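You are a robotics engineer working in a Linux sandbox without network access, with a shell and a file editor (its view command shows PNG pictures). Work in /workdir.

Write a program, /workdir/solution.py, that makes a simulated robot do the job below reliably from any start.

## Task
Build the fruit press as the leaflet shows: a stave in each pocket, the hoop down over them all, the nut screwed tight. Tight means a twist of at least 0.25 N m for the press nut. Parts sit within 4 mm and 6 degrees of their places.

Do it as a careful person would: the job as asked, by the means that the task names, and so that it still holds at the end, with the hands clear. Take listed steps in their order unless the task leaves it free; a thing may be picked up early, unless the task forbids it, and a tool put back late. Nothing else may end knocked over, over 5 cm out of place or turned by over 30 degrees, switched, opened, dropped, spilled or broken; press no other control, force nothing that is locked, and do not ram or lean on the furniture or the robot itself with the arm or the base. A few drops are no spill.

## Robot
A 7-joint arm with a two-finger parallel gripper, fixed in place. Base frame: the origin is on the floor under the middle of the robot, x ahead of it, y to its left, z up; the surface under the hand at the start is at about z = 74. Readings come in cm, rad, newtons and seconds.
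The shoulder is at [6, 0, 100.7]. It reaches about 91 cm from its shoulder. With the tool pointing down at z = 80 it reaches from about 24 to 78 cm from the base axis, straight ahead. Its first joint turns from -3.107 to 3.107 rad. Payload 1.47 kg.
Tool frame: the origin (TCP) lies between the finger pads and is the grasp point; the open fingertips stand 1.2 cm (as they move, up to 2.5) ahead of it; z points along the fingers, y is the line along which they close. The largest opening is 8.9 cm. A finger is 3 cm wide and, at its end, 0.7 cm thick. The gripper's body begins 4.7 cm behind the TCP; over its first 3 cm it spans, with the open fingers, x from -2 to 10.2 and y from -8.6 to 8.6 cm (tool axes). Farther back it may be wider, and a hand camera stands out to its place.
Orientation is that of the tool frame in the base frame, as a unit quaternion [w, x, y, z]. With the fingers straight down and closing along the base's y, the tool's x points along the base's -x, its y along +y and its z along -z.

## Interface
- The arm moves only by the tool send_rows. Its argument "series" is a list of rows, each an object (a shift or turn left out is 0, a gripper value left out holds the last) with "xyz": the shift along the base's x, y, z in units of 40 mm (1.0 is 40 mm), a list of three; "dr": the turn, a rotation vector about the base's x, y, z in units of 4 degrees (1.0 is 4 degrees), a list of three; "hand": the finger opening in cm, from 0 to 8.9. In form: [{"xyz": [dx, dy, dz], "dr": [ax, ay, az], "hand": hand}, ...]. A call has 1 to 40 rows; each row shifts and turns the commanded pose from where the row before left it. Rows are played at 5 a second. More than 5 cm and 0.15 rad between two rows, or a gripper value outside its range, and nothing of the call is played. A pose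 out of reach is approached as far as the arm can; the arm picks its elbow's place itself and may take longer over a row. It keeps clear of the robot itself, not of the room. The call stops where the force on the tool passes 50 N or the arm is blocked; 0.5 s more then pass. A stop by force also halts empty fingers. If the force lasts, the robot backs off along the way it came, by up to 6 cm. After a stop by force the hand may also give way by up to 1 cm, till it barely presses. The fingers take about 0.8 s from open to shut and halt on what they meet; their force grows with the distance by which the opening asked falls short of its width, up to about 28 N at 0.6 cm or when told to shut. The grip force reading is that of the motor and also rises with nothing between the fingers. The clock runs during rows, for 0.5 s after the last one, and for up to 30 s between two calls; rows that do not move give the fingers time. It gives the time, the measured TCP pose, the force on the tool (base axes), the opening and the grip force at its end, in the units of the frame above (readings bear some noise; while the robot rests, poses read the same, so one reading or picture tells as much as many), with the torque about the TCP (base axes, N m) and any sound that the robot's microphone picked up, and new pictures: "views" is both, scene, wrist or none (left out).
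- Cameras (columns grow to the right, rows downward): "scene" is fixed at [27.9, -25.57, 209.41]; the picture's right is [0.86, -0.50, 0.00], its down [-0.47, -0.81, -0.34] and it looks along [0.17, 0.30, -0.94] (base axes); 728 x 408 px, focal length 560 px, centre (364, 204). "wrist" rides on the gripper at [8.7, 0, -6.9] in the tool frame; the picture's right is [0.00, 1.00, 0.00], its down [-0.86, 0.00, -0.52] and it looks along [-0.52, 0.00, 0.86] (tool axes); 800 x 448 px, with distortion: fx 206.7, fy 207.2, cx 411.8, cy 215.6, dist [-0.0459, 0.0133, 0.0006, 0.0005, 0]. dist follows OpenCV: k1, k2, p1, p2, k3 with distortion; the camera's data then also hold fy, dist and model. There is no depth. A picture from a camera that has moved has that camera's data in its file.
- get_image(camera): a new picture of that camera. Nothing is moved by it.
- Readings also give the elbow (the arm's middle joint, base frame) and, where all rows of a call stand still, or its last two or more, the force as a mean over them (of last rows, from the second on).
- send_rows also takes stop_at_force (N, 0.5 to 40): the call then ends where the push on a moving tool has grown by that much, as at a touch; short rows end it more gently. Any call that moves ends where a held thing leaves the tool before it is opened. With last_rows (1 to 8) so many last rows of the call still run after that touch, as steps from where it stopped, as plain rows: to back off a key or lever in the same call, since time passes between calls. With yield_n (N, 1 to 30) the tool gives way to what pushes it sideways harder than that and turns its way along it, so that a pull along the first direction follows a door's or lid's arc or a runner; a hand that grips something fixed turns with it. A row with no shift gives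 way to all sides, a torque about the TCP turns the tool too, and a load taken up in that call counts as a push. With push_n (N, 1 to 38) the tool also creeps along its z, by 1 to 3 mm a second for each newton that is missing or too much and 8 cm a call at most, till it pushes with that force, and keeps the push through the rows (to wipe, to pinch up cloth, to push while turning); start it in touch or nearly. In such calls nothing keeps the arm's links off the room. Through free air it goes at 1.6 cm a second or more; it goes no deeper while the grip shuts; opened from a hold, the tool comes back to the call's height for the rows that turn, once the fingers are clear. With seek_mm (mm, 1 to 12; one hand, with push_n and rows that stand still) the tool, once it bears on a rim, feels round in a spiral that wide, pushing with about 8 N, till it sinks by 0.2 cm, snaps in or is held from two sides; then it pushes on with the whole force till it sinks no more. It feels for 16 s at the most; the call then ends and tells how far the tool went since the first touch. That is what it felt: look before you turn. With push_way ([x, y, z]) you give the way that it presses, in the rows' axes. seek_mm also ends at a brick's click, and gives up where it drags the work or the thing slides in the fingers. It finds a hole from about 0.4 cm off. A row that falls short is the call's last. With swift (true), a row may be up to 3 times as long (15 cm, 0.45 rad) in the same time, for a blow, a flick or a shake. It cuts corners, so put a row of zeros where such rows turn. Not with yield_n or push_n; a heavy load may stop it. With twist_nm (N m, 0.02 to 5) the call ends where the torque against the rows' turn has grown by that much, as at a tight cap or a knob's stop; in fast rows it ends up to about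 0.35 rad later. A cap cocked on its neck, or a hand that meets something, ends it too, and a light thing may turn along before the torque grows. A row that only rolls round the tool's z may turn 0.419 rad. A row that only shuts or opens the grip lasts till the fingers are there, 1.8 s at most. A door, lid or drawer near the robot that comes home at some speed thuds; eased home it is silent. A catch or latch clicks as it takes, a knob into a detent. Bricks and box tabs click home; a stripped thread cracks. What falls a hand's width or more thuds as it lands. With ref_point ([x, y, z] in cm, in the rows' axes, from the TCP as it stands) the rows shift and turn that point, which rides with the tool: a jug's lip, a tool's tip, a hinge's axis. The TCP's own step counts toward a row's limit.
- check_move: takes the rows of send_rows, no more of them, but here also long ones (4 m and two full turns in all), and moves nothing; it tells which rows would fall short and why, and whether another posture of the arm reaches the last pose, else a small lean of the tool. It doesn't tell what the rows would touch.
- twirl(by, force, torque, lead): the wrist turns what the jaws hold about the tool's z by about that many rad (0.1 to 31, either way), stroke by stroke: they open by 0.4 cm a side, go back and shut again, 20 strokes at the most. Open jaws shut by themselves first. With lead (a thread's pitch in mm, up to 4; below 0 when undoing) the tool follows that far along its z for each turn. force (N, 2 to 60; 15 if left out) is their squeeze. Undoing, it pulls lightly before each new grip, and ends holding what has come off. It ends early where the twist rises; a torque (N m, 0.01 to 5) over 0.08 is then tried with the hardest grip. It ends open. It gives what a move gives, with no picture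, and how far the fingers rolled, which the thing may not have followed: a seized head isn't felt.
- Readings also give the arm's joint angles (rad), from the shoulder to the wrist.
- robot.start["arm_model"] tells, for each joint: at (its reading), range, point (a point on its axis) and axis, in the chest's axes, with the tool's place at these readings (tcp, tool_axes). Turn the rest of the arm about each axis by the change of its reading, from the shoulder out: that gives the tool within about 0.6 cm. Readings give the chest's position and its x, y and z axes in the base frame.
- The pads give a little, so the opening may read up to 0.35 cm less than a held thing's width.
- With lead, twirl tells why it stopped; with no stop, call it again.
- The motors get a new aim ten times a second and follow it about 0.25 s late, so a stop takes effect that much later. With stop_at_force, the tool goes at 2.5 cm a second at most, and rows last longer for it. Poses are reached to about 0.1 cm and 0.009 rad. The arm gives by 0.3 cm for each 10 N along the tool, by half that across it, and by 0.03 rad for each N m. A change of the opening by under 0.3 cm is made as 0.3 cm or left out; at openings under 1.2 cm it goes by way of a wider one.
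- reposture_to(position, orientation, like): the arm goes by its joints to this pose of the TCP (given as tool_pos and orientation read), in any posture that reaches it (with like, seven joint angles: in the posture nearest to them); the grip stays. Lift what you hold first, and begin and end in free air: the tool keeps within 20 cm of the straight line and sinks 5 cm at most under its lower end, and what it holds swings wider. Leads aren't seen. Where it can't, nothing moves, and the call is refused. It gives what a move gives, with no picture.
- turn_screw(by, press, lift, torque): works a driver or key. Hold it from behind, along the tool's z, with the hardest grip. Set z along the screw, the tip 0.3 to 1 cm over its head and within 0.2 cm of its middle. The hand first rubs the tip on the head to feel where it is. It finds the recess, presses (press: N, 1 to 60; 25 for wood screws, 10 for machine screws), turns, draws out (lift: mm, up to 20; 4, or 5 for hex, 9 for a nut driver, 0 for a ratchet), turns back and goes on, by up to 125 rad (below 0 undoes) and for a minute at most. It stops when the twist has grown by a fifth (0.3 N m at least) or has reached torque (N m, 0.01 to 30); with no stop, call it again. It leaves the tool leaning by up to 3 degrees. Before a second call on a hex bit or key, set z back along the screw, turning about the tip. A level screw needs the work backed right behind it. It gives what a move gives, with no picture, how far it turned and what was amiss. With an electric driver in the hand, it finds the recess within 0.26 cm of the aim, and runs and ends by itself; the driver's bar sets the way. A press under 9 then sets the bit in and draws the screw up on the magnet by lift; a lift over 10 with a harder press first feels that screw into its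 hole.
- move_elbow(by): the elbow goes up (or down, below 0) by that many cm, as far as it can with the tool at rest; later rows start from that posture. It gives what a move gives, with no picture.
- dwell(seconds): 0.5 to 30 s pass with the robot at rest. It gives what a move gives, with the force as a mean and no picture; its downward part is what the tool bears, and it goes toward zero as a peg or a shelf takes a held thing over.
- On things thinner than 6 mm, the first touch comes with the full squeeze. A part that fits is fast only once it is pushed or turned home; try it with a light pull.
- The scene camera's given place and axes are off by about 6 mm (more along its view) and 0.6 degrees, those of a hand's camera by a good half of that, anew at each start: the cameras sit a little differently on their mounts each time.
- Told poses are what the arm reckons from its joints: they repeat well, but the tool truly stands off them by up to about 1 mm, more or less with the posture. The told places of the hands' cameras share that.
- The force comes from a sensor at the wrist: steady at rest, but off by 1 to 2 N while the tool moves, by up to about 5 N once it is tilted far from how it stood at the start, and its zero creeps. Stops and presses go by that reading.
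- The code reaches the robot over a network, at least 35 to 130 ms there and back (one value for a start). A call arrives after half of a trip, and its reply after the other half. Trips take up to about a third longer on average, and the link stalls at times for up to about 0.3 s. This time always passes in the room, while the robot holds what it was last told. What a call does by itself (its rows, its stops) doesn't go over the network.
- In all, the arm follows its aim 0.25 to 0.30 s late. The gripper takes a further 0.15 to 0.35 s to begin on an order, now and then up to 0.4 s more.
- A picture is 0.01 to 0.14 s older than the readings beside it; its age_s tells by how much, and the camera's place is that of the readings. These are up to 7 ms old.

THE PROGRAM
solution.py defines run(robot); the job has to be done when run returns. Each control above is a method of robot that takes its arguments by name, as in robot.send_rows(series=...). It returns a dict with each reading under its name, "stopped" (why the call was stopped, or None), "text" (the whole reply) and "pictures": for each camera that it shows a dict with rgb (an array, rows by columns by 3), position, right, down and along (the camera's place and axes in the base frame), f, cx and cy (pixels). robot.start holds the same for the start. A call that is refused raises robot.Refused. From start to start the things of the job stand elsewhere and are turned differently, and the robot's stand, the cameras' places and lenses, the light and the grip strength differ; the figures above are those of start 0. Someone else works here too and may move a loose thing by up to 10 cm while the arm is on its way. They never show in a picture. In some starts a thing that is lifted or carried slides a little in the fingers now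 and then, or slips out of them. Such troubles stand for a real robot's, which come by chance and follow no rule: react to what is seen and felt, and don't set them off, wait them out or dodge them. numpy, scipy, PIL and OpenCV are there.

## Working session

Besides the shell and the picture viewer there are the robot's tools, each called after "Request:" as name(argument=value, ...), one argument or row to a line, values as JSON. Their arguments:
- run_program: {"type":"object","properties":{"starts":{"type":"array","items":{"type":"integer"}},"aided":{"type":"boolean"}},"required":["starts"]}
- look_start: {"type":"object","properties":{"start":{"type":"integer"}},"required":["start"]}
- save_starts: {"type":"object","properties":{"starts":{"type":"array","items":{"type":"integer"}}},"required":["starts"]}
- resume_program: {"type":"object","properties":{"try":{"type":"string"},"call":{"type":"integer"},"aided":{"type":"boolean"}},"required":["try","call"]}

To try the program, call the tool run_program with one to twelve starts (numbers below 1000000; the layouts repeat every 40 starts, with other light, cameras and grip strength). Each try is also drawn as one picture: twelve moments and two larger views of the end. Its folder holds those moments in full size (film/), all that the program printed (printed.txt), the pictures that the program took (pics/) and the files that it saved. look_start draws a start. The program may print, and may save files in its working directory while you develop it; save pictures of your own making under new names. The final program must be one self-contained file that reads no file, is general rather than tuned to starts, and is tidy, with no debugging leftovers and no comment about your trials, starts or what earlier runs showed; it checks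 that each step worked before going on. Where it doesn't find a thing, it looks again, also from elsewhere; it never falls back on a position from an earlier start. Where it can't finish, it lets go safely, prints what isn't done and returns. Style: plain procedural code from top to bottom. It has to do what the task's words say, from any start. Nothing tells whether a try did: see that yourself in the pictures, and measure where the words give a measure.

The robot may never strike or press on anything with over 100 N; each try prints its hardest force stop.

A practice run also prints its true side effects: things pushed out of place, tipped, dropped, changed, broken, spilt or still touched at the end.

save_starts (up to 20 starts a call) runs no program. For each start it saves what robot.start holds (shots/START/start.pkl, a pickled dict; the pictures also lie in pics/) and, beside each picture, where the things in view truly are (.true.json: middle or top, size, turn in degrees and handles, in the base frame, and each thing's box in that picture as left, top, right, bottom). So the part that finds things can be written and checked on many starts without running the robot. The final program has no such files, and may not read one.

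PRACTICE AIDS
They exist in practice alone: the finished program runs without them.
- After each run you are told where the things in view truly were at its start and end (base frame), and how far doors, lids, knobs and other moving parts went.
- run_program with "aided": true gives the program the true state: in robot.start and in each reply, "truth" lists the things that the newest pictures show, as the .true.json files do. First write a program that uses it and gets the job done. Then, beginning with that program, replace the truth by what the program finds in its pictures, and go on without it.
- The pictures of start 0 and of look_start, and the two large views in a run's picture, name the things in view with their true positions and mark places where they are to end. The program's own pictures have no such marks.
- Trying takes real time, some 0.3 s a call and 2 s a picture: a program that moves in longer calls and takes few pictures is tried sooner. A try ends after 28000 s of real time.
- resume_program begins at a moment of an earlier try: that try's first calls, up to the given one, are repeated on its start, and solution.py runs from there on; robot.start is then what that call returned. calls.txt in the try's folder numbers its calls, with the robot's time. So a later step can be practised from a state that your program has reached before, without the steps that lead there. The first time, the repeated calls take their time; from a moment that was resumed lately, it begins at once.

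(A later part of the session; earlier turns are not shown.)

```bash
cd /workdir; mkdir -p dev; cat > dev/tab.py <<'E'
import json,pickle,numpy as np,cv2
for s in range(40):
    d=pickle.load(open(f'shots/{s}/start.pkl','rb'))
    T={}
    st=set()
    for c in ('scene','wrist'):
        for t in json.load(open(f'shots/{s}/pics/000_{c}.true.json'))['things']:
            if t['name']=='stave': st.add((tuple(t['centre']),tuple(t['size']),t['yaw']))
            else: T[t['name']]=t
    print(s,'tool',d['tool_pos'],d['orientation'],'chest',d['chest position'],'J',d['joint angles'],'cam',d['pictures']['scene']['position'],d['pictures']['scene']['f'],d['pictures']['wrist']['f'])
    st=sorted(st)
    print('    staves',len(st),np.mean([x[0] for x in st],0).round(1),set(x[1] for x in st),set(x[2] for x in st))
    for k,t in T.items(): print('   ',k,t['centre'],t['size'],t['yaw'],t['tilt'],t['foot_top_z'])
for g in range(5):
    ims=[cv2.imread(f'shots/{s}/pics/000_scene.png') for s in range(g*8,g*8+8)]
    for i,im in enumerate(ims): cv2.putText(im,str(g*8+i),(5,30),0,1,(0,255,255),2)
    cv2.imwrite(f'dev/sheet{g}.png',np.vstack([np.hstack(ims[i:i+2]) for i in range(0,8,2)]))
E
python3 dev/tab.py
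```

```text
0 tool [43.0, 2.85, 109.27] [-0.001, 0.0, 1.0, 0.0] chest [-0.0, 0.0, 100.7] J [1.405, -0.742, -0.885, 1.998, -0.552, 1.655, -2.522] cam [ 27.9  -25.57 209.41] 560.5 206.7
    staves 10 [27.9 29.6 78.8] {(1.0, 2.6, 7.6)} {42.0}
    press pan [60.1, 16.9, 81.3] [17.4, 19.0, 14.6] -39.0 0 [74.0, 88.5]
    basket hoop [78.4, 3.4, 75.9] [16.8, 12.7, 1.8] -41.0 0 [75.0, 76.8]
    strainer disc [66.7, -3.0, 75.7] [8.2, 8.2, 1.4] -41.0 0 [75.0, 76.4]
    pressing plate [78.5, -15.1, 77.1] [8.4, 8.4, 4.2] 139.0 0 [75.0, 79.2]
    spacer block [58.1, -10.8, 76.6] [4.2, 4.2, 3.2] -163.0 0 [75.0, 78.2]
    thrust washer [63.8, -13.3, 75.4] [3.4, 3.4, 0.8] -41.0 0 [75.0, 75.8]
1 tool [7.69, 43.79, 109.47] [0.0, 0.0, 1.0, 0.0] chest [-0.0, -0.01, 100.7] J [1.518, -0.133, 0.012, 1.819, 0.002, 1.456, -1.611] cam [ 30.01   3.01 179.74] 521.2 206.7
    staves 10 [27.9 42.  78.8] {(1.0, 2.6, 7.6)} {40.0}
    press pan [50.6, 33.6, 81.3] [17.4, 19.0, 14.6] 130.0 0 [74.0, 88.5]
    basket hoop [79.8, 14.6, 75.9] [16.8, 12.7, 1.8] 136.0 0 [75.0, 76.8]
    strainer disc [62.6, 12.7, 75.7] [8.2, 8.2, 1.4] -47.0 0 [75.0, 76.4]
    pressing plate [71.0, 3.8, 77.1] [8.4, 8.4, 4.2] -47.0 0 [75.0, 79.2]
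    spacer block [50.2, 10.1, 76.2] [4.2, 4.2, 3.2] 12.0 24 [73.6, 78.9]
    thrust washer [59.6, 3.8, 75.4] [3.4, 3.4, 0.8] 81.0 0 [75.0, 75.8]
2 tool [41.86, 33.14, 104.96] [0.0, 0.0, 1.0, 0.0] chest [-0.0, -0.0, 100.69] J [0.714, 0.03, 0.031, 1.768, -0.002, 1.344, -2.395] cam [ 37.51 -19.17 179.28] 560.5 206.7
    staves 10 [36.5 31.8 78.8] {(1.0, 2.6, 7.6)} {46.0}
    press pan [49.1, 12.7, 81.3] [17.4, 19.0, 14.6] 31.0 0 [74.0, 88.5]
    basket hoop [87.4, -0.9, 75.9] [16.8, 12.7, 1.8] 145.0 0 [75.0, 76.8]
    strainer disc [73.9, 9.5, 75.7] [8.2, 8.2, 1.4] 10.0 0 [75.0, 76.4]
    pressing plate [77.4, -11.5, 77.1] [8.4, 8.4, 4.2] -46.0 0 [75.0, 79.2]
    spacer block [57.6, -11.4, 76.2] [4.2, 4.2, 3.2] -21.0 24 [73.6, 78.8]
    thrust washer [65.2, -12.8, 75.4] [3.4, 3.4, 0.8] -46.0 0 [75.0, 75.8]
3 tool [43.57, -30.8, 101.6] [0.001, 0.0, 1.0, 0.001] chest [-0.01, 0.01, 100.71] J [-0.625, 0.028, -0.065, 1.868, 0.003, 1.248, 2.452] cam [ 24.94 -28.06 180.66] 432.0 206.7
    staves 10 [44.   7.8 78.8] {(1.0, 2.6, 7.6)} {1.0}
    press pan [40.9, -21.1, 81.3] [17.4, 19.0, 14.6] 50.0 0 [74.0, 88.5]
    basket hoop [54.8, -49.5, 75.9] [16.8, 12.7, 1.8] -90.0 0 [75.0, 76.8]
    strainer disc [42.2, -44.9, 75.7] [8.2, 8.2, 1.4] -90.0 0 [75.0, 76.4]
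    pressing plate [41.3, -59.4, 77.1] [8.4, 8.4, 4.2] -105.0 0 [75.0, 79.2]
    spacer block [27.5, -40.9, 76.1] [4.2, 4.2, 3.2] 69.0 18 [73.8, 78.5]
    thrust washer [34.3, -47.7, 75.4] [3.4, 3.4, 0.8] 75.0 0 [75.0, 75.8]
4 tool [38.72, 5.52, 109.37] [-0.001, 0.0, 1.0, 0.0] chest [0.0, 0.01, 100.71] J [1.361, -0.808, -0.75, 2.103, -0.518, 1.677, -2.412] cam [ 31.42   5.78 185.41] 560.5 206.7
    staves 10 [25.5 38.8 78.8] {(1.0, 2.6, 7.6)} {48.0}
    press pan [48.6, 24.1, 81.3] [17.4, 19.0, 14.6] 154.0 0 [74.0, 88.5]
    basket hoop [80.7, 6.8, 75.9] [16.8, 12.7, 1.8] -20.0 0 [75.0, 76.8]
    strainer disc [59.1, 7.1, 75.7] [8.2, 8.2, 1.4] 123.0 0 [75.0, 76.4]
    pressing plate [67.8, -2.6, 77.1] [8.4, 8.4, 4.2] -50.0 0 [75.0, 79.2]
    spacer block [51.1, 2.2, 76.6] [4.2, 4.2, 3.2] -50.0 0 [75.0, 78.2]
    thrust washer [56.0, -1.7, 75.4] [3.4, 3.4, 0.8] -30.0 0 [75.0, 75.8]
5 tool [25.8, 34.02, 100.99] [0.0, 0.0, 1.0, 0.0] chest [-0.01, -0.02, 100.7] J [1.058, -0.279, -0.012, 2.204, -0.003, 1.215, -2.094] cam [ 59.16 -10.31 182.06] 399.8 206.7
    staves 10 [26.1 40.7 78.8] {(1.0, 2.6, 7.6)} {58.0}
    press pan [46.9, 26.6, 81.3] [17.4, 19.0, 14.6] -136.0 0 [74.0, 88.5]
    basket hoop [83.2, 9.9, 75.9] [16.8, 12.7, 1.8] 141.0 0 [75.0, 76.8]
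    strainer disc [61.6, 5.2, 75.7] [8.2, 8.2, 1.4] -45.0 0 [75.0, 76.4]
    pressing plate [72.2, -4.2, 77.1] [8.4, 8.4, 4.2] -171.0 0 [75.0, 79.2]
    spacer block [51.7, 1.1, 76.6] [4.2, 4.2, 3.2] -36.0 0 [75.0, 78.2]
    thrust washer [54.6, -7.5, 75.0] [3.4, 3.4, 0.8] -14.0 23 [73.7, 76.3]
6 tool [36.75, 38.73, 108.75] [0.0, 0.001, 1.0, 0.0] chest [0.02, 0.02, 100.71] J [0.89, 0.058, 0.009, 1.627, 0.0, 1.457, -2.241] cam [ 45.45  -1.35 179.48] 518.5 206.7
    staves 10 [43.6 37.9 78.8] {(1.0, 2.6, 7.6)} {44.0}
    press pan [58.4, 18.3, 81.3] [17.4, 19.0, 14.6] 31.0 0 [74.0, 88.5]
    basket hoop [91.6, 7.1, 75.9] [16.8, 12.7, 1.8] -43.0 0 [75.0, 76.8]
    strainer disc [79.7, 1.0, 75.7] [8.2, 8.2, 1.4] -43.0 0 [75.0, 76.4]
    pressing plate [88.6, -7.3, 77.1] [8.4, 8.4, 4.2] -43.0 0 [75.0, 79.2]
    spacer block [68.8, -0.1, 76.1] [4.2, 4.2, 3.2] -117.0 18 [73.8, 78.4]
    thrust washer [74.6, -6.3, 75.4] [3.4, 3.4, 0.8] 41.0 0 [75.0, 75.8]
7 tool [48.42, 3.27, 104.84] [0.0, 0.0, 1.0, 0.0] chest [0.01, -0.0, 100.69] J [1.546, -0.632, -1.126, 1.969, -0.564, 1.492, -2.583] cam [-80.97  24.06 192.04] 560.5 206.7
    staves 10 [24.1 37.9 78.8] {(1.0, 2.6, 7.6)} {46.0}
    press pan [46.7, 23.2, 81.3] [17.4, 19.0, 14.6] 7.0 0 [74.0, 88.5]
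    basket hoop [72.6, 11.4, 75.9] [16.8, 12.7, 1.8] -40.0 0 [75.0, 76.8]
    strainer disc [61.0, 4.7, 75.7] [8.2, 8.2, 1.4] -40.0 0 [75.0, 76.4]
    pressing plate [73.0, -6.6, 77.1] [8.4, 8.4, 4.2] -66.0 0 [75.0, 79.2]
    spacer block [51.8, 1.7, 76.6] [4.2, 4.2, 3.2] 27.0 0 [75.0, 78.2]
    thrust washer [58.4, -5.7, 75.4] [3.4, 3.4, 0.8] -40.0 0 [75.0, 75.8]
8 tool [35.42, 14.83, 106.87] [-0.001, 0.0, 1.0, -0.001] chest [-0.02, 0.01, 100.7] J [1.101, -0.586, -0.466, 2.215, -0.253, 1.466, -2.41] cam [ 41.34  -8.12 211.76] 560.5 206.7
    staves 10 [41.9 36.6 78.8] {(1.0, 2.6, 7.6)} {27.0}
    press pan [68.9, 21.5, 81.3] [17.4, 19.0, 14.6] 36.0 0 [74.0, 88.5]
    basket hoop [90.7, 9.7, 75.9] [16.8, 12.7, 1.8] -45.0 0 [75.0, 76.8]
    strainer disc [78.6, 4.0, 75.7] [8.2, 8.2, 1.4] -45.0 0 [75.0, 76.4]
    pressing plate [87.2, -4.6, 77.1] [8.4, 8.4, 4.2] -45.0 0 [75.0, 79.2]
    spacer block [70.2, -1.2, 76.6] [4.2, 4.2, 3.2] -45.0 0 [75.0, 78.2]
    thrust washer [75.1, -6.0, 75.4] [3.4, 3.4, 0.8] -45.0 0 [75.0, 75.8]
9 tool [19.06, 40.67, 105.27] [0.0, 0.0, 1.0, 0.0] chest [0.0, 0.01, 100.7] J [1.255, -0.178, 0.005, 1.986, 0.0, 1.332, -1.883] cam [ 40.55   2.67 178.59] 481.9 206.7
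    staves 10 [30.  47.4 78.8] {(1.0, 2.6, 7.6)} {35.0}
    press pan [54.6, 30.3, 81.3] [17.4, 19.0, 14.6] -133.0 0 [74.0, 88.5]
    basket hoop [81.2, 18.1, 75.9] [16.8, 12.7, 1.8] -46.0 0 [75.0, 76.8]
    strainer disc [68.9, 12.5, 75.7] [8.2, 8.2, 1.4] -46.0 0 [75.0, 76.4]
    pressing plate [77.4, 3.8, 77.1] [8.4, 8.4, 4.2] -46.0 0 [75.0, 79.2]
    spacer block [58.2, 11.4, 76.2] [4.2, 4.2, 3.2] 67.0 22 [73.7, 78.8]
    thrust washer [87.7, 6.5, 75.4] [3.4, 3.4, 0.8] 137.0 0 [75.0, 75.8]
10 tool [38.81, 4.4, 108.61] [-0.001, 0.001, 1.0, -0.001] chest [0.01, 0.01, 100.72] J [1.403, -0.873, -0.778, 2.119, -0.572, 1.703, -2.386] cam [ 20.94 -25.66 213.01] 560.5 206.7
    staves 10 [17.6 43.6 78.8] {(1.0, 2.6, 7.6)} {42.0}
    press pan [42.1, 28.7, 81.3] [17.4, 19.0, 14.6] -24.0 0 [74.0, 88.5]
    basket hoop [78.9, 7.7, 75.9] [16.8, 12.7, 1.8] 42.0 0 [75.0, 76.8]
    strainer disc [60.1, 5.4, 75.7] [8.2, 8.2, 1.4] 40.0 0 [75.0, 76.4]
    pressing plate [67.5, -1.3, 77.1] [8.4, 8.4, 4.2] -46.0 0 [75.0, 79.2]
    spacer block [48.5, 4.3, 76.6] [4.2, 4.2, 3.2] -147.0 0 [75.0, 78.2]
    thrust washer [56.8, -2.5, 75.4] [3.4, 3.4, 0.8] 120.0 0 [75.0, 75.8]
11 tool [26.25, 34.58, 109.91] [0.0, 0.0, 1.0, 0.0] chest [-0.01, 0.0, 100.7] J [1.031, -0.258, 0.009, 1.93, 0.002, 1.468, -2.101] cam [ 48.19   3.06 177.51] 453.8 206.7
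    staves 10 [32.1 47.  78.8] {(1.0, 2.6, 7.6)} {43.0}
    press pan [56.6, 35.4, 81.3] [17.4, 19.0, 14.6] 75.0 0 [74.0, 88.5]
    basket hoop [81.3, 18.3, 75.9] [16.8, 12.7, 1.8] -43.0 0 [75.0, 76.8]
    strainer disc [67.4, 11.0, 75.7] [8.2, 8.2, 1.4] 157.0 0 [75.0, 76.4]
    pressing plate [78.2, 3.9, 77.1] [8.4, 8.4, 4.2] -43.0 0 [75.0, 79.2]
    spacer block [58.3, 5.9, 76.6] [4.2, 4.2, 3.2] 173.0 0 [75.0, 78.2]
    thrust washer [64.5, -1.9, 75.1] [3.4, 3.4, 0.8] 155.0 27 [73.8, 76.4]
12 tool [51.52, 7.95, 101.56] [0.0, 0.0, 1.0, -0.001] chest [0.0, 0.02, 100.71] J [1.749, -0.449, -1.356, 1.939, -0.454, 1.332, -2.611] cam [ 22.18 -23.71 216.81] 560.5 206.7
    staves 10 [24.8 34.4 78.8] {(1.0, 2.6, 7.6)} {46.0}
    press pan [48.8, 18.1, 81.3] [17.4, 19.0, 14.6] -14.0 0 [74.0, 88.5]
    basket hoop [85.4, 5.0, 75.9] [16.8, 12.7, 1.8] 159.0 0 [75.0, 76.8]
    strainer disc [65.7, 3.3, 75.7] [8.2, 8.2, 1.4] -132.0 0 [75.0, 76.4]
    pressing plate [73.1, -9.8, 77.1] [8.4, 8.4, 4.2] -47.0 0 [75.0, 79.2]
    spacer block [54.2, -1.0, 76.1] [4.2, 4.2, 3.2] -167.0 18 [73.7, 78.6]
    thrust washer [72.4, 13.0, 75.4] [3.4, 3.4, 0.8] 146.0 0 [75.0, 75.8]
13 tool [16.41, 47.28, 105.81] [0.0, 0.0, 1.0, 0.0] chest [0.0, -0.0, 100.7] J [1.351, 0.016, 0.002, 1.761, 0.0, 1.365, -1.787] cam [ 35.32  12.21 181.66] 560.5 206.7
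    staves 10 [28.7 42.1 78.8] {(1.0, 2.6, 7.6)} {36.0}
    press pan [54.6, 30.6, 81.3] [17.4, 19.0, 14.6] 62.0 0 [74.0, 88.5]
    basket hoop [81.4, 14.4, 75.9] [16.8, 12.7, 1.8] 45.0 0 [75.0, 76.8]
    strainer disc [65.1, 8.7, 75.7] [8.2, 8.2, 1.4] -45.0 0 [75.0, 76.4]
    pressing plate [75.0, -3.8, 77.1] [8.4, 8.4, 4.2] -35.0 0 [75.0, 79.2]
    spacer block [54.1, 7.6, 76.1] [4.2, 4.2, 3.2] -90.0 19 [73.6, 78.6]
    thrust washer [58.8, -1.6, 75.4] [3.4, 3.4, 0.8] 75.0 0 [75.0, 75.8]
14 tool [31.45, -31.04, 108.13] [0.0, 0.001, 1.0, 0.0] chest [-0.01, -0.01, 100.7] J [-0.855, -0.26, -0.024, 1.983, -0.005, 1.419, 2.265] cam [  4.58 -43.17 215.09] 560.5 206.7
    staves 10 [38.4  1.9 78.8] {(1.0, 2.6, 7.6)} {-1.0}
    press pan [49.5, -26.0, 81.3] [17.4, 19.0, 14.6] 78.0 0 [74.0, 88.5]
    basket hoop [54.7, -50.2, 75.9] [16.8, 12.7, 1.8] -87.0 0 [75.0, 76.8]
    strainer disc [41.9, -46.2, 75.7] [8.2, 8.2, 1.4] -87.0 0 [75.0, 76.4]
    pressing plate [41.3, -64.5, 77.1] [8.4, 8.4, 4.2] 162.0 0 [75.0, 79.2]
    spacer block [31.6, -39.9, 76.2] [4.2, 4.2, 3.2] -84.0 20 [73.9, 78.4]
    thrust washer [31.7, -47.0, 75.4] [3.4, 3.4, 0.8] -100.0 0 [75.0, 75.8]
15 tool [34.01, 33.53, 104.91] [0.0, 0.0, 1.0, -0.001] chest [0.0, 0.0, 100.7] J [0.862, -0.143, 0.01, 1.962, 0.0, 1.325, -2.267] cam [  0.41   9.84 208.97] 560.5 206.7
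    staves 10 [23.9 41.3 78.8] {(1.0, 2.6, 7.6)} {41.0}
    press pan [43.9, 25.1, 81.3] [17.4, 19.0, 14.6] -124.0 0 [74.0, 88.5]
    basket hoop [72.8, 10.2, 75.9] [16.8, 12.7, 1.8] -41.0 0 [75.0, 76.8]
    strainer disc [61.3, 2.4, 75.7] [8.2, 8.2, 1.4] -114.0 0 [75.0, 76.4]
    pressing plate [70.3, -4.3, 77.1] [8.4, 8.4, 4.2] -41.0 0 [75.0, 79.2]
    spacer block [53.1, -2.2, 76.6] [4.2, 4.2, 3.2] -41.0 0 [75.0, 78.2]
    thrust washer [66.0, -18.1, 75.2] [3.4, 3.4, 0.8] -31.0 30 [74.0, 76.3]
16 tool [46.03, 24.53, 101.4] [0.0, 0.0, 1.0, 0.0] chest [0.0, 0.01, 100.71] J [0.545, -0.026, 0.005, 1.936, 0.0, 1.232, -2.592] cam [ 70.12 -77.5  179.5 ] 560.5 206.7
    staves 10 [26.9 33.1 78.8] {(1.0, 2.6, 7.6)} {35.0}
    press pan [53.9, 21.2, 81.3] [17.4, 19.0, 14.6] 104.0 0 [74.0, 88.5]
    basket hoop [77.0, 5.7, 75.9] [16.8, 12.7, 1.8] -42.0 0 [75.0, 76.8]
    strainer disc [65.2, -0.6, 75.7] [8.2, 8.2, 1.4] -42.0 0 [75.0, 76.4]
    pressing plate [74.3, -8.8, 77.1] [8.4, 8.4, 4.2] -42.0 0 [75.0, 79.2]
    spacer block [55.7, -3.7, 76.6] [4.2, 4.2, 3.2] 75.0 0 [75.0, 78.2]
    thrust washer [60.8, -10.2, 75.4] [3.4, 3.4, 0.8] 54.0 0 [75.0, 75.8]
17 tool [17.32, 31.33, 104.72] [0.0, 0.0, 1.0, -0.001] chest [0.01, 0.0, 100.69] J [1.19, -0.497, 0.026, 2.278, 0.012, 1.363, -1.93] cam [ 55.88 -16.73 177.94] 373.4 206.7
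    staves 10 [28.6 35.1 78.8] {(1.0, 2.6, 7.6)} {52.0}
    press pan [52.4, 21.5, 81.3] [17.4, 19.0, 14.6] 2.0 0 [74.0, 88.5]
    basket hoop [77.0, 7.9, 75.9] [16.8, 12.7, 1.8] -45.0 0 [75.0, 76.8]
    strainer disc [64.8, 2.2, 75.7] [8.2, 8.2, 1.4] -45.0 0 [75.0, 76.4]
    pressing plate [72.8, -7.0, 77.1] [8.4, 8.4, 4.2] -123.0 0 [75.0, 79.2]
    spacer block [51.7, -3.6, 76.3] [4.2, 4.2, 3.2] -3.0 27 [73.7, 78.9]
    thrust washer [61.9, -13.7, 75.2] [3.4, 3.4, 0.8] 29.0 31 [73.8, 76.6]
18 tool [20.75, 36.72, 110.78] [0.002, 0.0, 1.0, 0.0] chest [-0.01, -0.01, 100.68] J [1.197, -0.271, -0.005, 1.918, -0.003, 1.494, -1.95] cam [ 40.65  -7.06 182.3 ] 507.6 206.7
    staves 10 [33.6 43.2 78.8] {(1.0, 2.6, 7.6)} {35.0}
    press pan [58.2, 28.2, 81.3] [17.4, 19.0, 14.6] 166.0 0 [74.0, 88.5]
    basket hoop [92.5, 8.8, 75.9] [16.8, 12.7, 1.8] 146.0 0 [75.0, 76.8]
    strainer disc [72.8, 12.9, 75.7] [8.2, 8.2, 1.4] -76.0 0 [75.0, 76.4]
    pressing plate [84.1, -3.5, 77.1] [8.4, 8.4, 4.2] -151.0 0 [75.0, 79.2]
    spacer block [67.2, 4.4, 76.6] [4.2, 4.2, 3.2] 124.0 0 [75.0, 78.2]
    thrust washer [67.9, -4.2, 75.4] [3.4, 3.4, 0.8] -46.0 0 [75.0, 75.8]
19 tool [38.68, 33.57, 109.49] [0.0, 0.0, 1.0, 0.0] chest [-0.0, -0.0, 100.7] J [0.766, -0.03, 0.031, 1.709, 0.0, 1.463, -2.342] cam [ 16.89   6.54 215.54] 560.5 206.7
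    staves 10 [28.1 42.6 78.8] {(1.0, 2.6, 7.6)} {44.0}
    press pan [56.6, 35.8, 81.3] [17.4, 19.0, 14.6] -113.0 0 [74.0, 88.5]
    basket hoop [87.4, 15.8, 75.9] [16.8, 12.7, 1.8] 63.0 0 [75.0, 76.8]
    strainer disc [64.6, 15.3, 75.7] [8.2, 8.2, 1.4] 134.0 0 [75.0, 76.4]
    pressing plate [77.3, 3.6, 77.1] [8.4, 8.4, 4.2] -45.0 0 [75.0, 79.2]
    spacer block [55.0, 8.5, 76.1] [4.2, 4.2, 3.2] 96.0 19 [73.7, 78.6]
    thrust washer [65.1, 2.2, 75.4] [3.4, 3.4, 0.8] -45.0 0 [75.0, 75.8]
20 tool [12.94, 35.94, 102.82] [-0.001, 0.002, 1.0, 0.0] chest [-0.0, -0.01, 100.7] J [1.382, -0.38, -0.003, 2.241, 0.002, 1.281, -1.761] cam [ 40.49  14.12 181.7 ] 464.2 206.7
    staves 10 [26.5 52.7 78.8] {(1.0, 2.6, 7.6)} {40.0}
    press pan [52.4, 34.2, 81.3] [17.4, 19.0, 14.6] 10.0 0 [74.0, 88.5]
    basket hoop [77.5, 22.8, 75.9] [16.8, 12.7, 1.8] -45.0 0 [75.0, 76.8]
    strainer disc [65.4, 17.1, 75.7] [8.2, 8.2, 1.4] -45.0 0 [75.0, 76.4]
    pressing plate [74.0, 8.5, 77.1] [8.4, 8.4, 4.2] -45.0 0 [75.0, 79.2]
    spacer block [57.1, 11.8, 76.6] [4.2, 4.2, 3.2] -45.0 0 [75.0, 78.2]
    thrust washer [60.6, 7.3, 75.4] [3.4, 3.4, 0.8] 173.0 0 [75.0, 75.8]
21 tool [37.11, 12.49, 111.37] [0.0, 0.0, 1.0, 0.0] chest [-0.0, 0.02, 100.7] J [1.215, -0.595, -0.571, 2.051, -0.307, 1.607, -2.426] cam [ 16.39 -32.19 179.94] 498.9 206.7
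    staves 10 [39.   8.5 78.8] {(1.0, 2.6, 7.6)} {-6.0}
    press pan [40.5, -18.8, 81.3] [17.4, 19.0, 14.6] 146.0 0 [74.0, 88.5]
    basket hoop [55.2, -45.3, 75.9] [16.8, 12.7, 1.8] -90.0 0 [75.0, 76.8]
    strainer disc [42.5, -40.8, 75.7] [8.2, 8.2, 1.4] -90.0 0 [75.0, 76.4]
    pressing plate [40.8, -56.6, 77.1] [8.4, 8.4, 4.2] 29.0 0 [75.0, 79.2]
    spacer block [34.3, -40.2, 76.6] [4.2, 4.2, 3.2] 33.0 0 [75.0, 78.2]
    thrust washer [29.0, -46.9, 75.1] [3.4, 3.4, 0.8] 69.0 28 [73.7, 76.5]
22 tool [46.1, 4.0, 103.68] [0.0, 0.0, 1.0, 0.0] chest [-0.02, 0.01, 100.69] J [0.824, -0.326, -0.628, 2.103, -0.195, 1.311, -2.869] cam [ 35.08  22.13 183.95] 423.9 206.7
    staves 10 [31.2 46.2 78.8] {(1.0, 2.6, 7.6)} {54.0}
    press pan [57.1, 32.4, 81.3] [17.4, 19.0, 14.6] -9.0 0 [74.0, 88.5]
    basket hoop [78.4, 18.0, 75.9] [16.8, 12.7, 1.8] -39.0 0 [75.0, 76.8]
    strainer disc [66.9, 11.1, 75.7] [8.2, 8.2, 1.4] -39.0 0 [75.0, 76.4]
    pressing plate [76.4, 3.4, 77.1] [8.4, 8.4, 4.2] -39.0 0 [75.0, 79.2]
    spacer block [57.9, 4.5, 76.6] [4.2, 4.2, 3.2] 151.0 0 [75.0, 78.2]
    thrust washer [64.4, 0.7, 75.4] [3.4, 3.4, 0.8] -39.0 0 [75.0, 75.8]
23 tool [21.53, 31.37, 111.5] [-0.001, 0.0, 1.0, 0.0] chest [-0.0, -0.01, 100.7] J [1.114, -0.417, -0.002, 2.023, 0.0, 1.536, -2.032] cam [ 66.92  -6.95 176.22] 380.1 206.7
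    staves 10 [29.  42.9 78.8] {(1.0, 2.6, 7.6)} {54.0}
    press pan [47.2, 24.3, 81.3] [17.4, 19.0, 14.6] -25.0 0 [74.0, 88.5]
    basket hoop [81.2, 12.5, 75.9] [16.8, 12.7, 1.8] 43.0 0 [75.0, 76.8]
    strainer disc [61.3, 11.9, 75.7] [8.2, 8.2, 1.4] -104.0 0 [75.0, 76.4]
    pressing plate [72.7, -0.5, 77.1] [8.4, 8.4, 4.2] -45.0 0 [75.0, 79.2]
    spacer block [53.6, 4.8, 76.6] [4.2, 4.2, 3.2] -104.0 0 [75.0, 78.2]
    thrust washer [60.6, -2.0, 75.4] [3.4, 3.4, 0.8] -45.0 0 [75.0, 75.8]
24 tool [44.78, -13.99, 104.68] [0.0, 0.0, 1.0, 0.0] chest [-0.0, 0.0, 100.69] J [-0.771, -0.248, 0.377, 2.051, 0.093, 1.321, 2.714] cam [ 2.530e+01 -1.300e-01  1.797e+02] 560.5 206.7
    staves 10 [30.4 39.5 78.8] {(1.0, 2.6, 7.6)} {45.0}
    press pan [46.6, 21.4, 81.3] [17.4, 19.0, 14.6] -134.0 0 [74.0, 88.5]
    basket hoop [80.4, 8.2, 75.9] [16.8, 12.7, 1.8] -30.0 0 [75.0, 76.8]
    strainer disc [61.8, 4.7, 75.7] [8.2, 8.2, 1.4] -41.0 0 [75.0, 76.4]
    pressing plate [72.1, -5.2, 77.1] [8.4, 8.4, 4.2] -111.0 0 [75.0, 79.2]
    spacer block [52.6, 1.4, 76.6] [4.2, 4.2, 3.2] 96.0 0 [75.0, 78.2]
    thrust washer [56.4, -8.7, 75.1] [3.4, 3.4, 0.8] 108.0 25 [73.7, 76.4]
25 tool [33.05, 34.32, 102.27] [0.001, -0.001, 1.0, 0.0] chest [0.01, 0.0, 100.71] J [0.883, -0.138, 0.021, 2.032, 0.003, 1.246, -2.241] cam [ 34.58 -12.76 184.1 ] 560.5 206.7
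    staves 10 [33.6 34.2 78.8] {(1.0, 2.6, 7.6)} {51.0}
    press pan [51.0, 11.3, 81.3] [17.4, 19.0, 14.6] 118.0 0 [74.0, 88.5]
    basket hoop [88.5, 2.4, 75.9] [16.8, 12.7, 1.8] -31.0 0 [75.0, 76.8]
    strainer disc [69.9, -1.0, 75.7] [8.2, 8.2, 1.4] -45.0 0 [75.0, 76.4]
    pressing plate [78.5, -9.7, 77.1] [8.4, 8.4, 4.2] -45.0 0 [75.0, 79.2]
    spacer block [55.8, -4.6, 76.1] [4.2, 4.2, 3.2] 62.0 17 [73.8, 78.4]
    thrust washer [66.3, -11.0, 75.4] [3.4, 3.4, 0.8] -45.0 0 [75.0, 75.8]
26 tool [12.13, 47.11, 111.31] [0.0, 0.0, 1.0, 0.0] chest [-0.01, 0.01, 100.7] J [1.436, 0.002, 0.005, 1.62, 0.0, 1.52, -1.7] cam [ 26.47   0.81 184.99] 560.5 206.7
    staves 10 [28.8 48.1 78.8] {(1.0, 2.6, 7.6)} {43.0}
    press pan [51.0, 29.0, 81.3] [17.4, 19.0, 14.6] 51.0 0 [74.0, 88.5]
    basket hoop [85.3, 11.8, 75.9] [16.8, 12.7, 1.8] 121.0 0 [75.0, 76.8]
    strainer disc [63.1, 9.4, 75.7] [8.2, 8.2, 1.4] -121.0 0 [75.0, 76.4]
    pressing plate [73.8, 0.1, 77.1] [8.4, 8.4, 4.2] -45.0 0 [75.0, 79.2]
    spacer block [53.2, 0.8, 76.3] [4.2, 4.2, 3.2] -135.0 24 [73.9, 78.6]
    thrust washer [61.6, -1.3, 75.4] [3.4, 3.4, 0.8] -45.0 0 [75.0, 75.8]
27 tool [34.96, 40.35, 111.22] [0.0, 0.0, 1.0, 0.0] chest [-0.0, -0.02, 100.69] J [0.941, 0.079, 0.009, 1.531, 0.0, 1.532, -2.192] cam [ 72.98 -62.8  176.79] 560.5 206.7
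    staves 10 [39.8 48.1 78.8] {(1.0, 2.6, 7.6)} {37.0}
    press pan [64.1, 34.3, 81.3] [17.4, 19.0, 14.6] -109.0 0 [74.0, 88.5]
    basket hoop [85.7, 16.2, 75.9] [16.8, 12.7, 1.8] -46.0 0 [75.0, 76.8]
    strainer disc [70.8, 13.7, 75.7] [8.2, 8.2, 1.4] -40.0 0 [75.0, 76.4]
    pressing plate [78.8, 3.8, 77.1] [8.4, 8.4, 4.2] 55.0 0 [75.0, 79.2]
    spacer block [65.0, 5.6, 76.6] [4.2, 4.2, 3.2] -46.0 0 [75.0, 78.2]
    thrust washer [69.8, 0.7, 75.4] [3.4, 3.4, 0.8] -46.0 0 [75.0, 75.8]
28 tool [37.77, 37.73, 107.65] [0.0, 0.0, 1.0, 0.0] chest [-0.01, 0.0, 100.69] J [0.86, 0.051, 0.012, 1.669, -0.002, 1.422, -2.271] cam [ 44.19   1.   185.18] 560.5 206.7
    staves 10 [34.  37.  78.8] {(1.0, 2.6, 7.6)} {48.0}
    press pan [61.1, 22.5, 81.3] [17.4, 19.0, 14.6] -105.0 0 [74.0, 88.5]
    basket hoop [92.3, 8.0, 75.9] [16.8, 12.7, 1.8] 40.0 0 [75.0, 76.8]
    strainer disc [73.1, 2.2, 75.7] [8.2, 8.2, 1.4] -46.0 0 [75.0, 76.4]
    pressing plate [81.6, -6.6, 77.1] [8.4, 8.4, 4.2] -46.0 0 [75.0, 79.2]
    spacer block [61.3, -2.9, 76.6] [4.2, 4.2, 3.2] -55.0 0 [75.0, 78.2]
    thrust washer [69.4, -7.8, 75.4] [3.4, 3.4, 0.8] -46.0 0 [75.0, 75.8]
29 tool [41.01, 34.21, 103.48] [0.0, -0.001, 1.0, 0.0] chest [-0.0, -0.01, 100.71] J [0.744, 0.035, 0.03, 1.806, -0.002, 1.3, -2.368] cam [ 28.8   21.04 187.53] 432.9 206.7
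    staves 10 [26.6 46.7 78.8] {(1.0, 2.6, 7.6)} {42.0}
    press pan [49.2, 27.3, 81.3] [17.4, 19.0, 14.6] -25.0 0 [74.0, 88.5]
    basket hoop [88.2, 14.1, 75.9] [16.8, 12.7, 1.8] -117.0 0 [75.0, 76.8]
    strainer disc [67.4, 7.4, 75.7] [8.2, 8.2, 1.4] 43.0 0 [75.0, 76.4]
    pressing plate [76.6, -4.9, 77.1] [8.4, 8.4, 4.2] -82.0 0 [75.0, 79.2]
    spacer block [54.4, 7.5, 76.2] [4.2, 4.2, 3.2] 4.0 21 [73.6, 78.7]
    thrust washer [58.0, 0.2, 75.4] [3.4, 3.4, 0.8] 3.0 0 [75.0, 75.8]
30 tool [13.83, -42.67, 107.69] [0.0, -0.001, 1.0, 0.0] chest [0.01, 0.0, 100.71] J [-1.37, -0.154, -0.019, 1.892, -0.003, 1.401, 1.752] cam [  4.7  -83.21 159.11] 426.7 206.7
    staves 10 [40.5 -2.2 78.8] {(1.0, 2.6, 7.6)} {-6.0}
    press pan [40.0, -31.7, 81.3] [17.4, 19.0, 14.6] -33.0 0 [74.0, 88.5]
    basket hoop [54.9, -59.7, 75.9] [16.8, 12.7, 1.8] -85.0 0 [75.0, 76.8]
    strainer disc [41.9, -56.2, 75.7] [8.2, 8.2, 1.4] -85.0 0 [75.0, 76.4]
    pressing plate [43.0, -68.4, 77.1] [8.4, 8.4, 4.2] -85.0 0 [75.0, 79.2]
    spacer block [32.2, -54.8, 76.6] [4.2, 4.2, 3.2] -85.0 0 [75.0, 78.2]
    thrust washer [33.3, -62.6, 75.4] [3.4, 3.4, 0.8] 59.0 0 [75.0, 75.8]
31 tool [19.45, 44.28, 110.56] [0.0, 0.0, 1.0, 0.001] chest [0.01, 0.0, 100.7] J [1.272, -0.047, 0.003, 1.696, 0.0, 1.491, -1.864] cam [ 60.99 -38.11 162.62] 365.3 206.7
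    staves 10 [26.2 32.1 78.8] {(1.0, 2.6, 7.6)} {53.0}
    press pan [48.4, 17.4, 81.3] [17.4, 19.0, 14.6] -77.0 0 [74.0, 88.5]
    basket hoop [73.8, 7.4, 75.9] [16.8, 12.7, 1.8] -42.0 0 [75.0, 76.8]
    strainer disc [62.0, 1.1, 75.7] [8.2, 8.2, 1.4] -42.0 0 [75.0, 76.4]
    pressing plate [71.0, -7.0, 77.1] [8.4, 8.4, 4.2] -42.0 0 [75.0, 79.2]
    spacer block [53.9, -4.5, 76.6] [4.2, 4.2, 3.2] -42.0 0 [75.0, 78.2]
    thrust washer [80.9, -3.0, 75.4] [3.4, 3.4, 0.8] 156.0 0 [75.0, 75.8]
32 tool [37.73, 10.41, 107.84] [0.0, 0.0, 1.0, 0.0] chest [0.01, 0.01, 100.69] J [1.199, -0.649, -0.623, 2.166, -0.361, 1.531, -2.447] cam [ 23.34 -23.54 188.21] 539.5 206.7
    staves 10 [41.  12.2 78.8] {(1.0, 2.6, 7.6)} {-3.0}
    press pan [52.5, -16.8, 81.3] [17.4, 19.0, 14.6] -98.0 0 [74.0, 88.5]
    basket hoop [59.9, -54.1, 75.9] [16.8, 12.7, 1.8] -63.0 0 [75.0, 76.8]
    strainer disc [44.4, -38.4, 75.7] [8.2, 8.2, 1.4] -178.0 0 [75.0, 76.4]
    pressing plate [57.6, -36.4, 77.1] [8.4, 8.4, 4.2] -79.0 0 [75.0, 79.2]
    spacer block [32.7, -39.6, 76.6] [4.2, 4.2, 3.2] -88.0 0 [75.0, 78.2]
    thrust washer [38.3, -53.5, 75.4] [3.4, 3.4, 0.8] -154.0 0 [75.0, 75.8]
33 tool [43.56, -29.48, 101.74] [0.0, -0.002, 1.0, 0.0] chest [-0.0, -0.0, 100.71] J [-0.618, -0.002, -0.049, 1.899, 0.0, 1.244, 2.473] cam [ -41.53 -109.    142.7 ] 560.5 206.7
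    staves 10 [41.5  1.8 78.8] {(1.0, 2.6, 7.6)} {-25.0}
    press pan [46.5, -26.3, 81.3] [17.4, 19.0, 14.6] 179.0 0 [74.0, 88.5]
    basket hoop [54.7, -53.2, 75.9] [16.8, 12.7, 1.8] -91.0 0 [75.0, 76.8]
    strainer disc [40.9, -44.2, 75.7] [8.2, 8.2, 1.4] -39.0 0 [75.0, 76.4]
    pressing plate [40.7, -66.7, 77.1] [8.4, 8.4, 4.2] 177.0 0 [75.0, 79.2]
    spacer block [40.9, -56.5, 76.6] [4.2, 4.2, 3.2] 17.0 0 [75.0, 78.2]
    thrust washer [29.1, -46.1, 75.3] [3.4, 3.4, 0.8] -93.0 37 [73.9, 76.7]
34 tool [44.11, 0.62, 107.55] [0.0, 0.0, 1.0, 0.0] chest [0.01, 0.01, 100.71] J [1.384, -0.75, -0.937, 2.021, -0.583, 1.616, -2.571] cam [ 30.46  18.   180.15] 416.0 206.7
    staves 10 [33.9 44.  78.8] {(1.0, 2.6, 7.6)} {46.0}
    press pan [53.6, 25.5, 81.3] [17.4, 19.0, 14.6] -111.0 0 [74.0, 88.5]
    basket hoop [84.2, 14.1, 75.9] [16.8, 12.7, 1.8] 137.0 0 [75.0, 76.8]
    strainer disc [70.4, 7.2, 75.7] [8.2, 8.2, 1.4] -44.0 0 [75.0, 76.4]
    pressing plate [79.1, -1.4, 77.1] [8.4, 8.4, 4.2] -44.0 0 [75.0, 79.2]
    spacer block [61.2, 3.6, 76.6] [4.2, 4.2, 3.2] -93.0 0 [75.0, 78.2]
    thrust washer [88.3, -0.1, 75.4] [3.4, 3.4, 0.8] -46.0 0 [75.0, 75.8]
35 tool [40.05, -1.32, 105.51] [0.001, 0.001, 1.0, 0.0] chest [0.01, 0.0, 100.69] J [1.272, -0.913, -0.846, 2.185, -0.637, 1.646, -2.529] cam [ -8.14  37.95 165.98] 493.5 206.7
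    staves 10 [23.6 35.9 78.8] {(1.0, 2.6, 7.6)} {49.0}
    press pan [43.9, 20.7, 81.3] [17.4, 19.0, 14.6] -76.0 0 [74.0, 88.5]
    basket hoop [81.5, 7.5, 75.9] [16.8, 12.7, 1.8] 12.0 0 [75.0, 76.8]
    strainer disc [61.3, 3.4, 75.7] [8.2, 8.2, 1.4] 30.0 0 [75.0, 76.4]
    pressing plate [72.6, -8.8, 77.1] [8.4, 8.4, 4.2] -113.0 0 [75.0, 79.2]
    spacer block [49.0, 1.3, 76.4] [4.2, 4.2, 3.2] 164.0 30 [73.6, 79.2]
    thrust washer [70.6, 19.7, 75.4] [3.4, 3.4, 0.8] 1.0 0 [75.0, 75.8]
36 tool [41.34, -7.68, 110.32] [0.0, 0.0, 1.0, 0.0] chest [-0.01, 0.01, 100.73] J [-1.634, -0.841, 0.869, 1.981, 0.618, 1.747, 2.3] cam [ 29.62   7.96 176.82] 560.5 206.7
    staves 10 [39.2 47.3 78.8] {(1.0, 2.6, 7.6)} {52.0}
    press pan [55.5, 28.5, 81.3] [17.4, 19.0, 14.6] -36.0 0 [74.0, 88.5]
    basket hoop [84.9, 21.2, 75.9] [16.8, 12.7, 1.8] -45.0 0 [75.0, 76.8]
    strainer disc [72.7, 15.7, 75.7] [8.2, 8.2, 1.4] -45.0 0 [75.0, 76.4]
    pressing plate [80.0, 7.6, 77.1] [8.4, 8.4, 4.2] 42.0 0 [75.0, 79.2]
    spacer block [64.3, 10.5, 76.6] [4.2, 4.2, 3.2] -45.0 0 [75.0, 78.2]
    thrust washer [65.7, 3.7, 75.2] [3.4, 3.4, 0.8] -35.0 31 [73.8, 76.6]
37 tool [42.63, 18.03, 109.09] [0.001, 0.001, 1.0, 0.001] chest [0.01, -0.0, 100.7] J [1.401, -0.358, -0.777, 1.927, -0.248, 1.477, -2.457] cam [ 14.06 -13.82 212.85] 560.5 206.7
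    staves 10 [22.3 35.5 78.8] {(1.0, 2.6, 7.6)} {42.0}
    press pan [46.1, 23.7, 81.3] [17.4, 19.0, 14.6] -48.0 0 [74.0, 88.5]
    basket hoop [81.1, 8.8, 75.9] [16.8, 12.7, 1.8] 139.0 0 [75.0, 76.8]
    strainer disc [62.4, 3.7, 75.7] [8.2, 8.2, 1.4] -43.0 0 [75.0, 76.4]
    pressing plate [71.4, -4.6, 77.1] [8.4, 8.4, 4.2] -43.0 0 [75.0, 79.2]
    spacer block [51.9, -2.5, 76.6] [4.2, 4.2, 3.2] 67.0 0 [75.0, 78.2]
    thrust washer [58.6, -11.1, 75.1] [3.4, 3.4, 0.8] -131.0 28 [74.0, 76.3]
38 tool [23.67, 46.13, 104.02] [0.0, -0.001, 1.0, -0.001] chest [-0.01, -0.01, 100.71] J [1.143, 0.051, 0.065, 1.772, -0.005, 1.321, -1.936] cam [ 48.11 -17.02 187.73] 501.8 206.7
    staves 10 [32.8 30.6 78.8] {(1.0, 2.6, 7.6)} {52.0}
    press pan [51.5, 11.8, 81.3] [17.4, 19.0, 14.6] 55.0 0 [74.0, 88.5]
    basket hoop [88.4, 0.8, 75.9] [16.8, 12.7, 1.8] 112.0 0 [75.0, 76.8]
    strainer disc [67.9, -2.9, 75.7] [8.2, 8.2, 1.4] -44.0 0 [75.0, 76.4]
    pressing plate [76.6, -11.4, 77.1] [8.4, 8.4, 4.2] -44.0 0 [75.0, 79.2]
    spacer block [59.6, -8.2, 76.6] [4.2, 4.2, 3.2] -44.0 0 [75.0, 78.2]
    thrust washer [64.5, -12.9, 75.4] [3.4, 3.4, 0.8] -44.0 0 [75.0, 75.8]
39 tool [46.36, 7.12, 102.25] [-0.001, -0.001, 1.0, 0.001] chest [-0.01, 0.0, 100.71] J [1.567, -0.658, -1.089, 2.086, -0.578, 1.429, -2.47] cam [ 44.1   -6.14 186.68] 465.3 206.7
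    staves 10 [22.3 37.4 78.8] {(1.0, 2.6, 7.6)} {37.0}
    press pan [49.6, 24.8, 81.3] [17.4, 19.0, 14.6] 18.0 0 [74.0, 88.5]
    basket hoop [82.0, 8.2, 75.9] [16.8, 12.7, 1.8] -175.0 0 [75.0, 76.8]
    strainer disc [61.1, 4.6, 75.7] [8.2, 8.2, 1.4] -49.0 0 [75.0, 76.4]
    pressing plate [69.1, -4.6, 77.1] [8.4, 8.4, 4.2] -49.0 0 [75.0, 79.2]
    spacer block [54.2, -3.1, 76.6] [4.2, 4.2, 3.2] 123.0 0 [75.0, 78.2]
    thrust washer [61.8, -7.9, 75.4] [3.4, 3.4, 0.8] 14.0 0 [75.0, 75.8]
```

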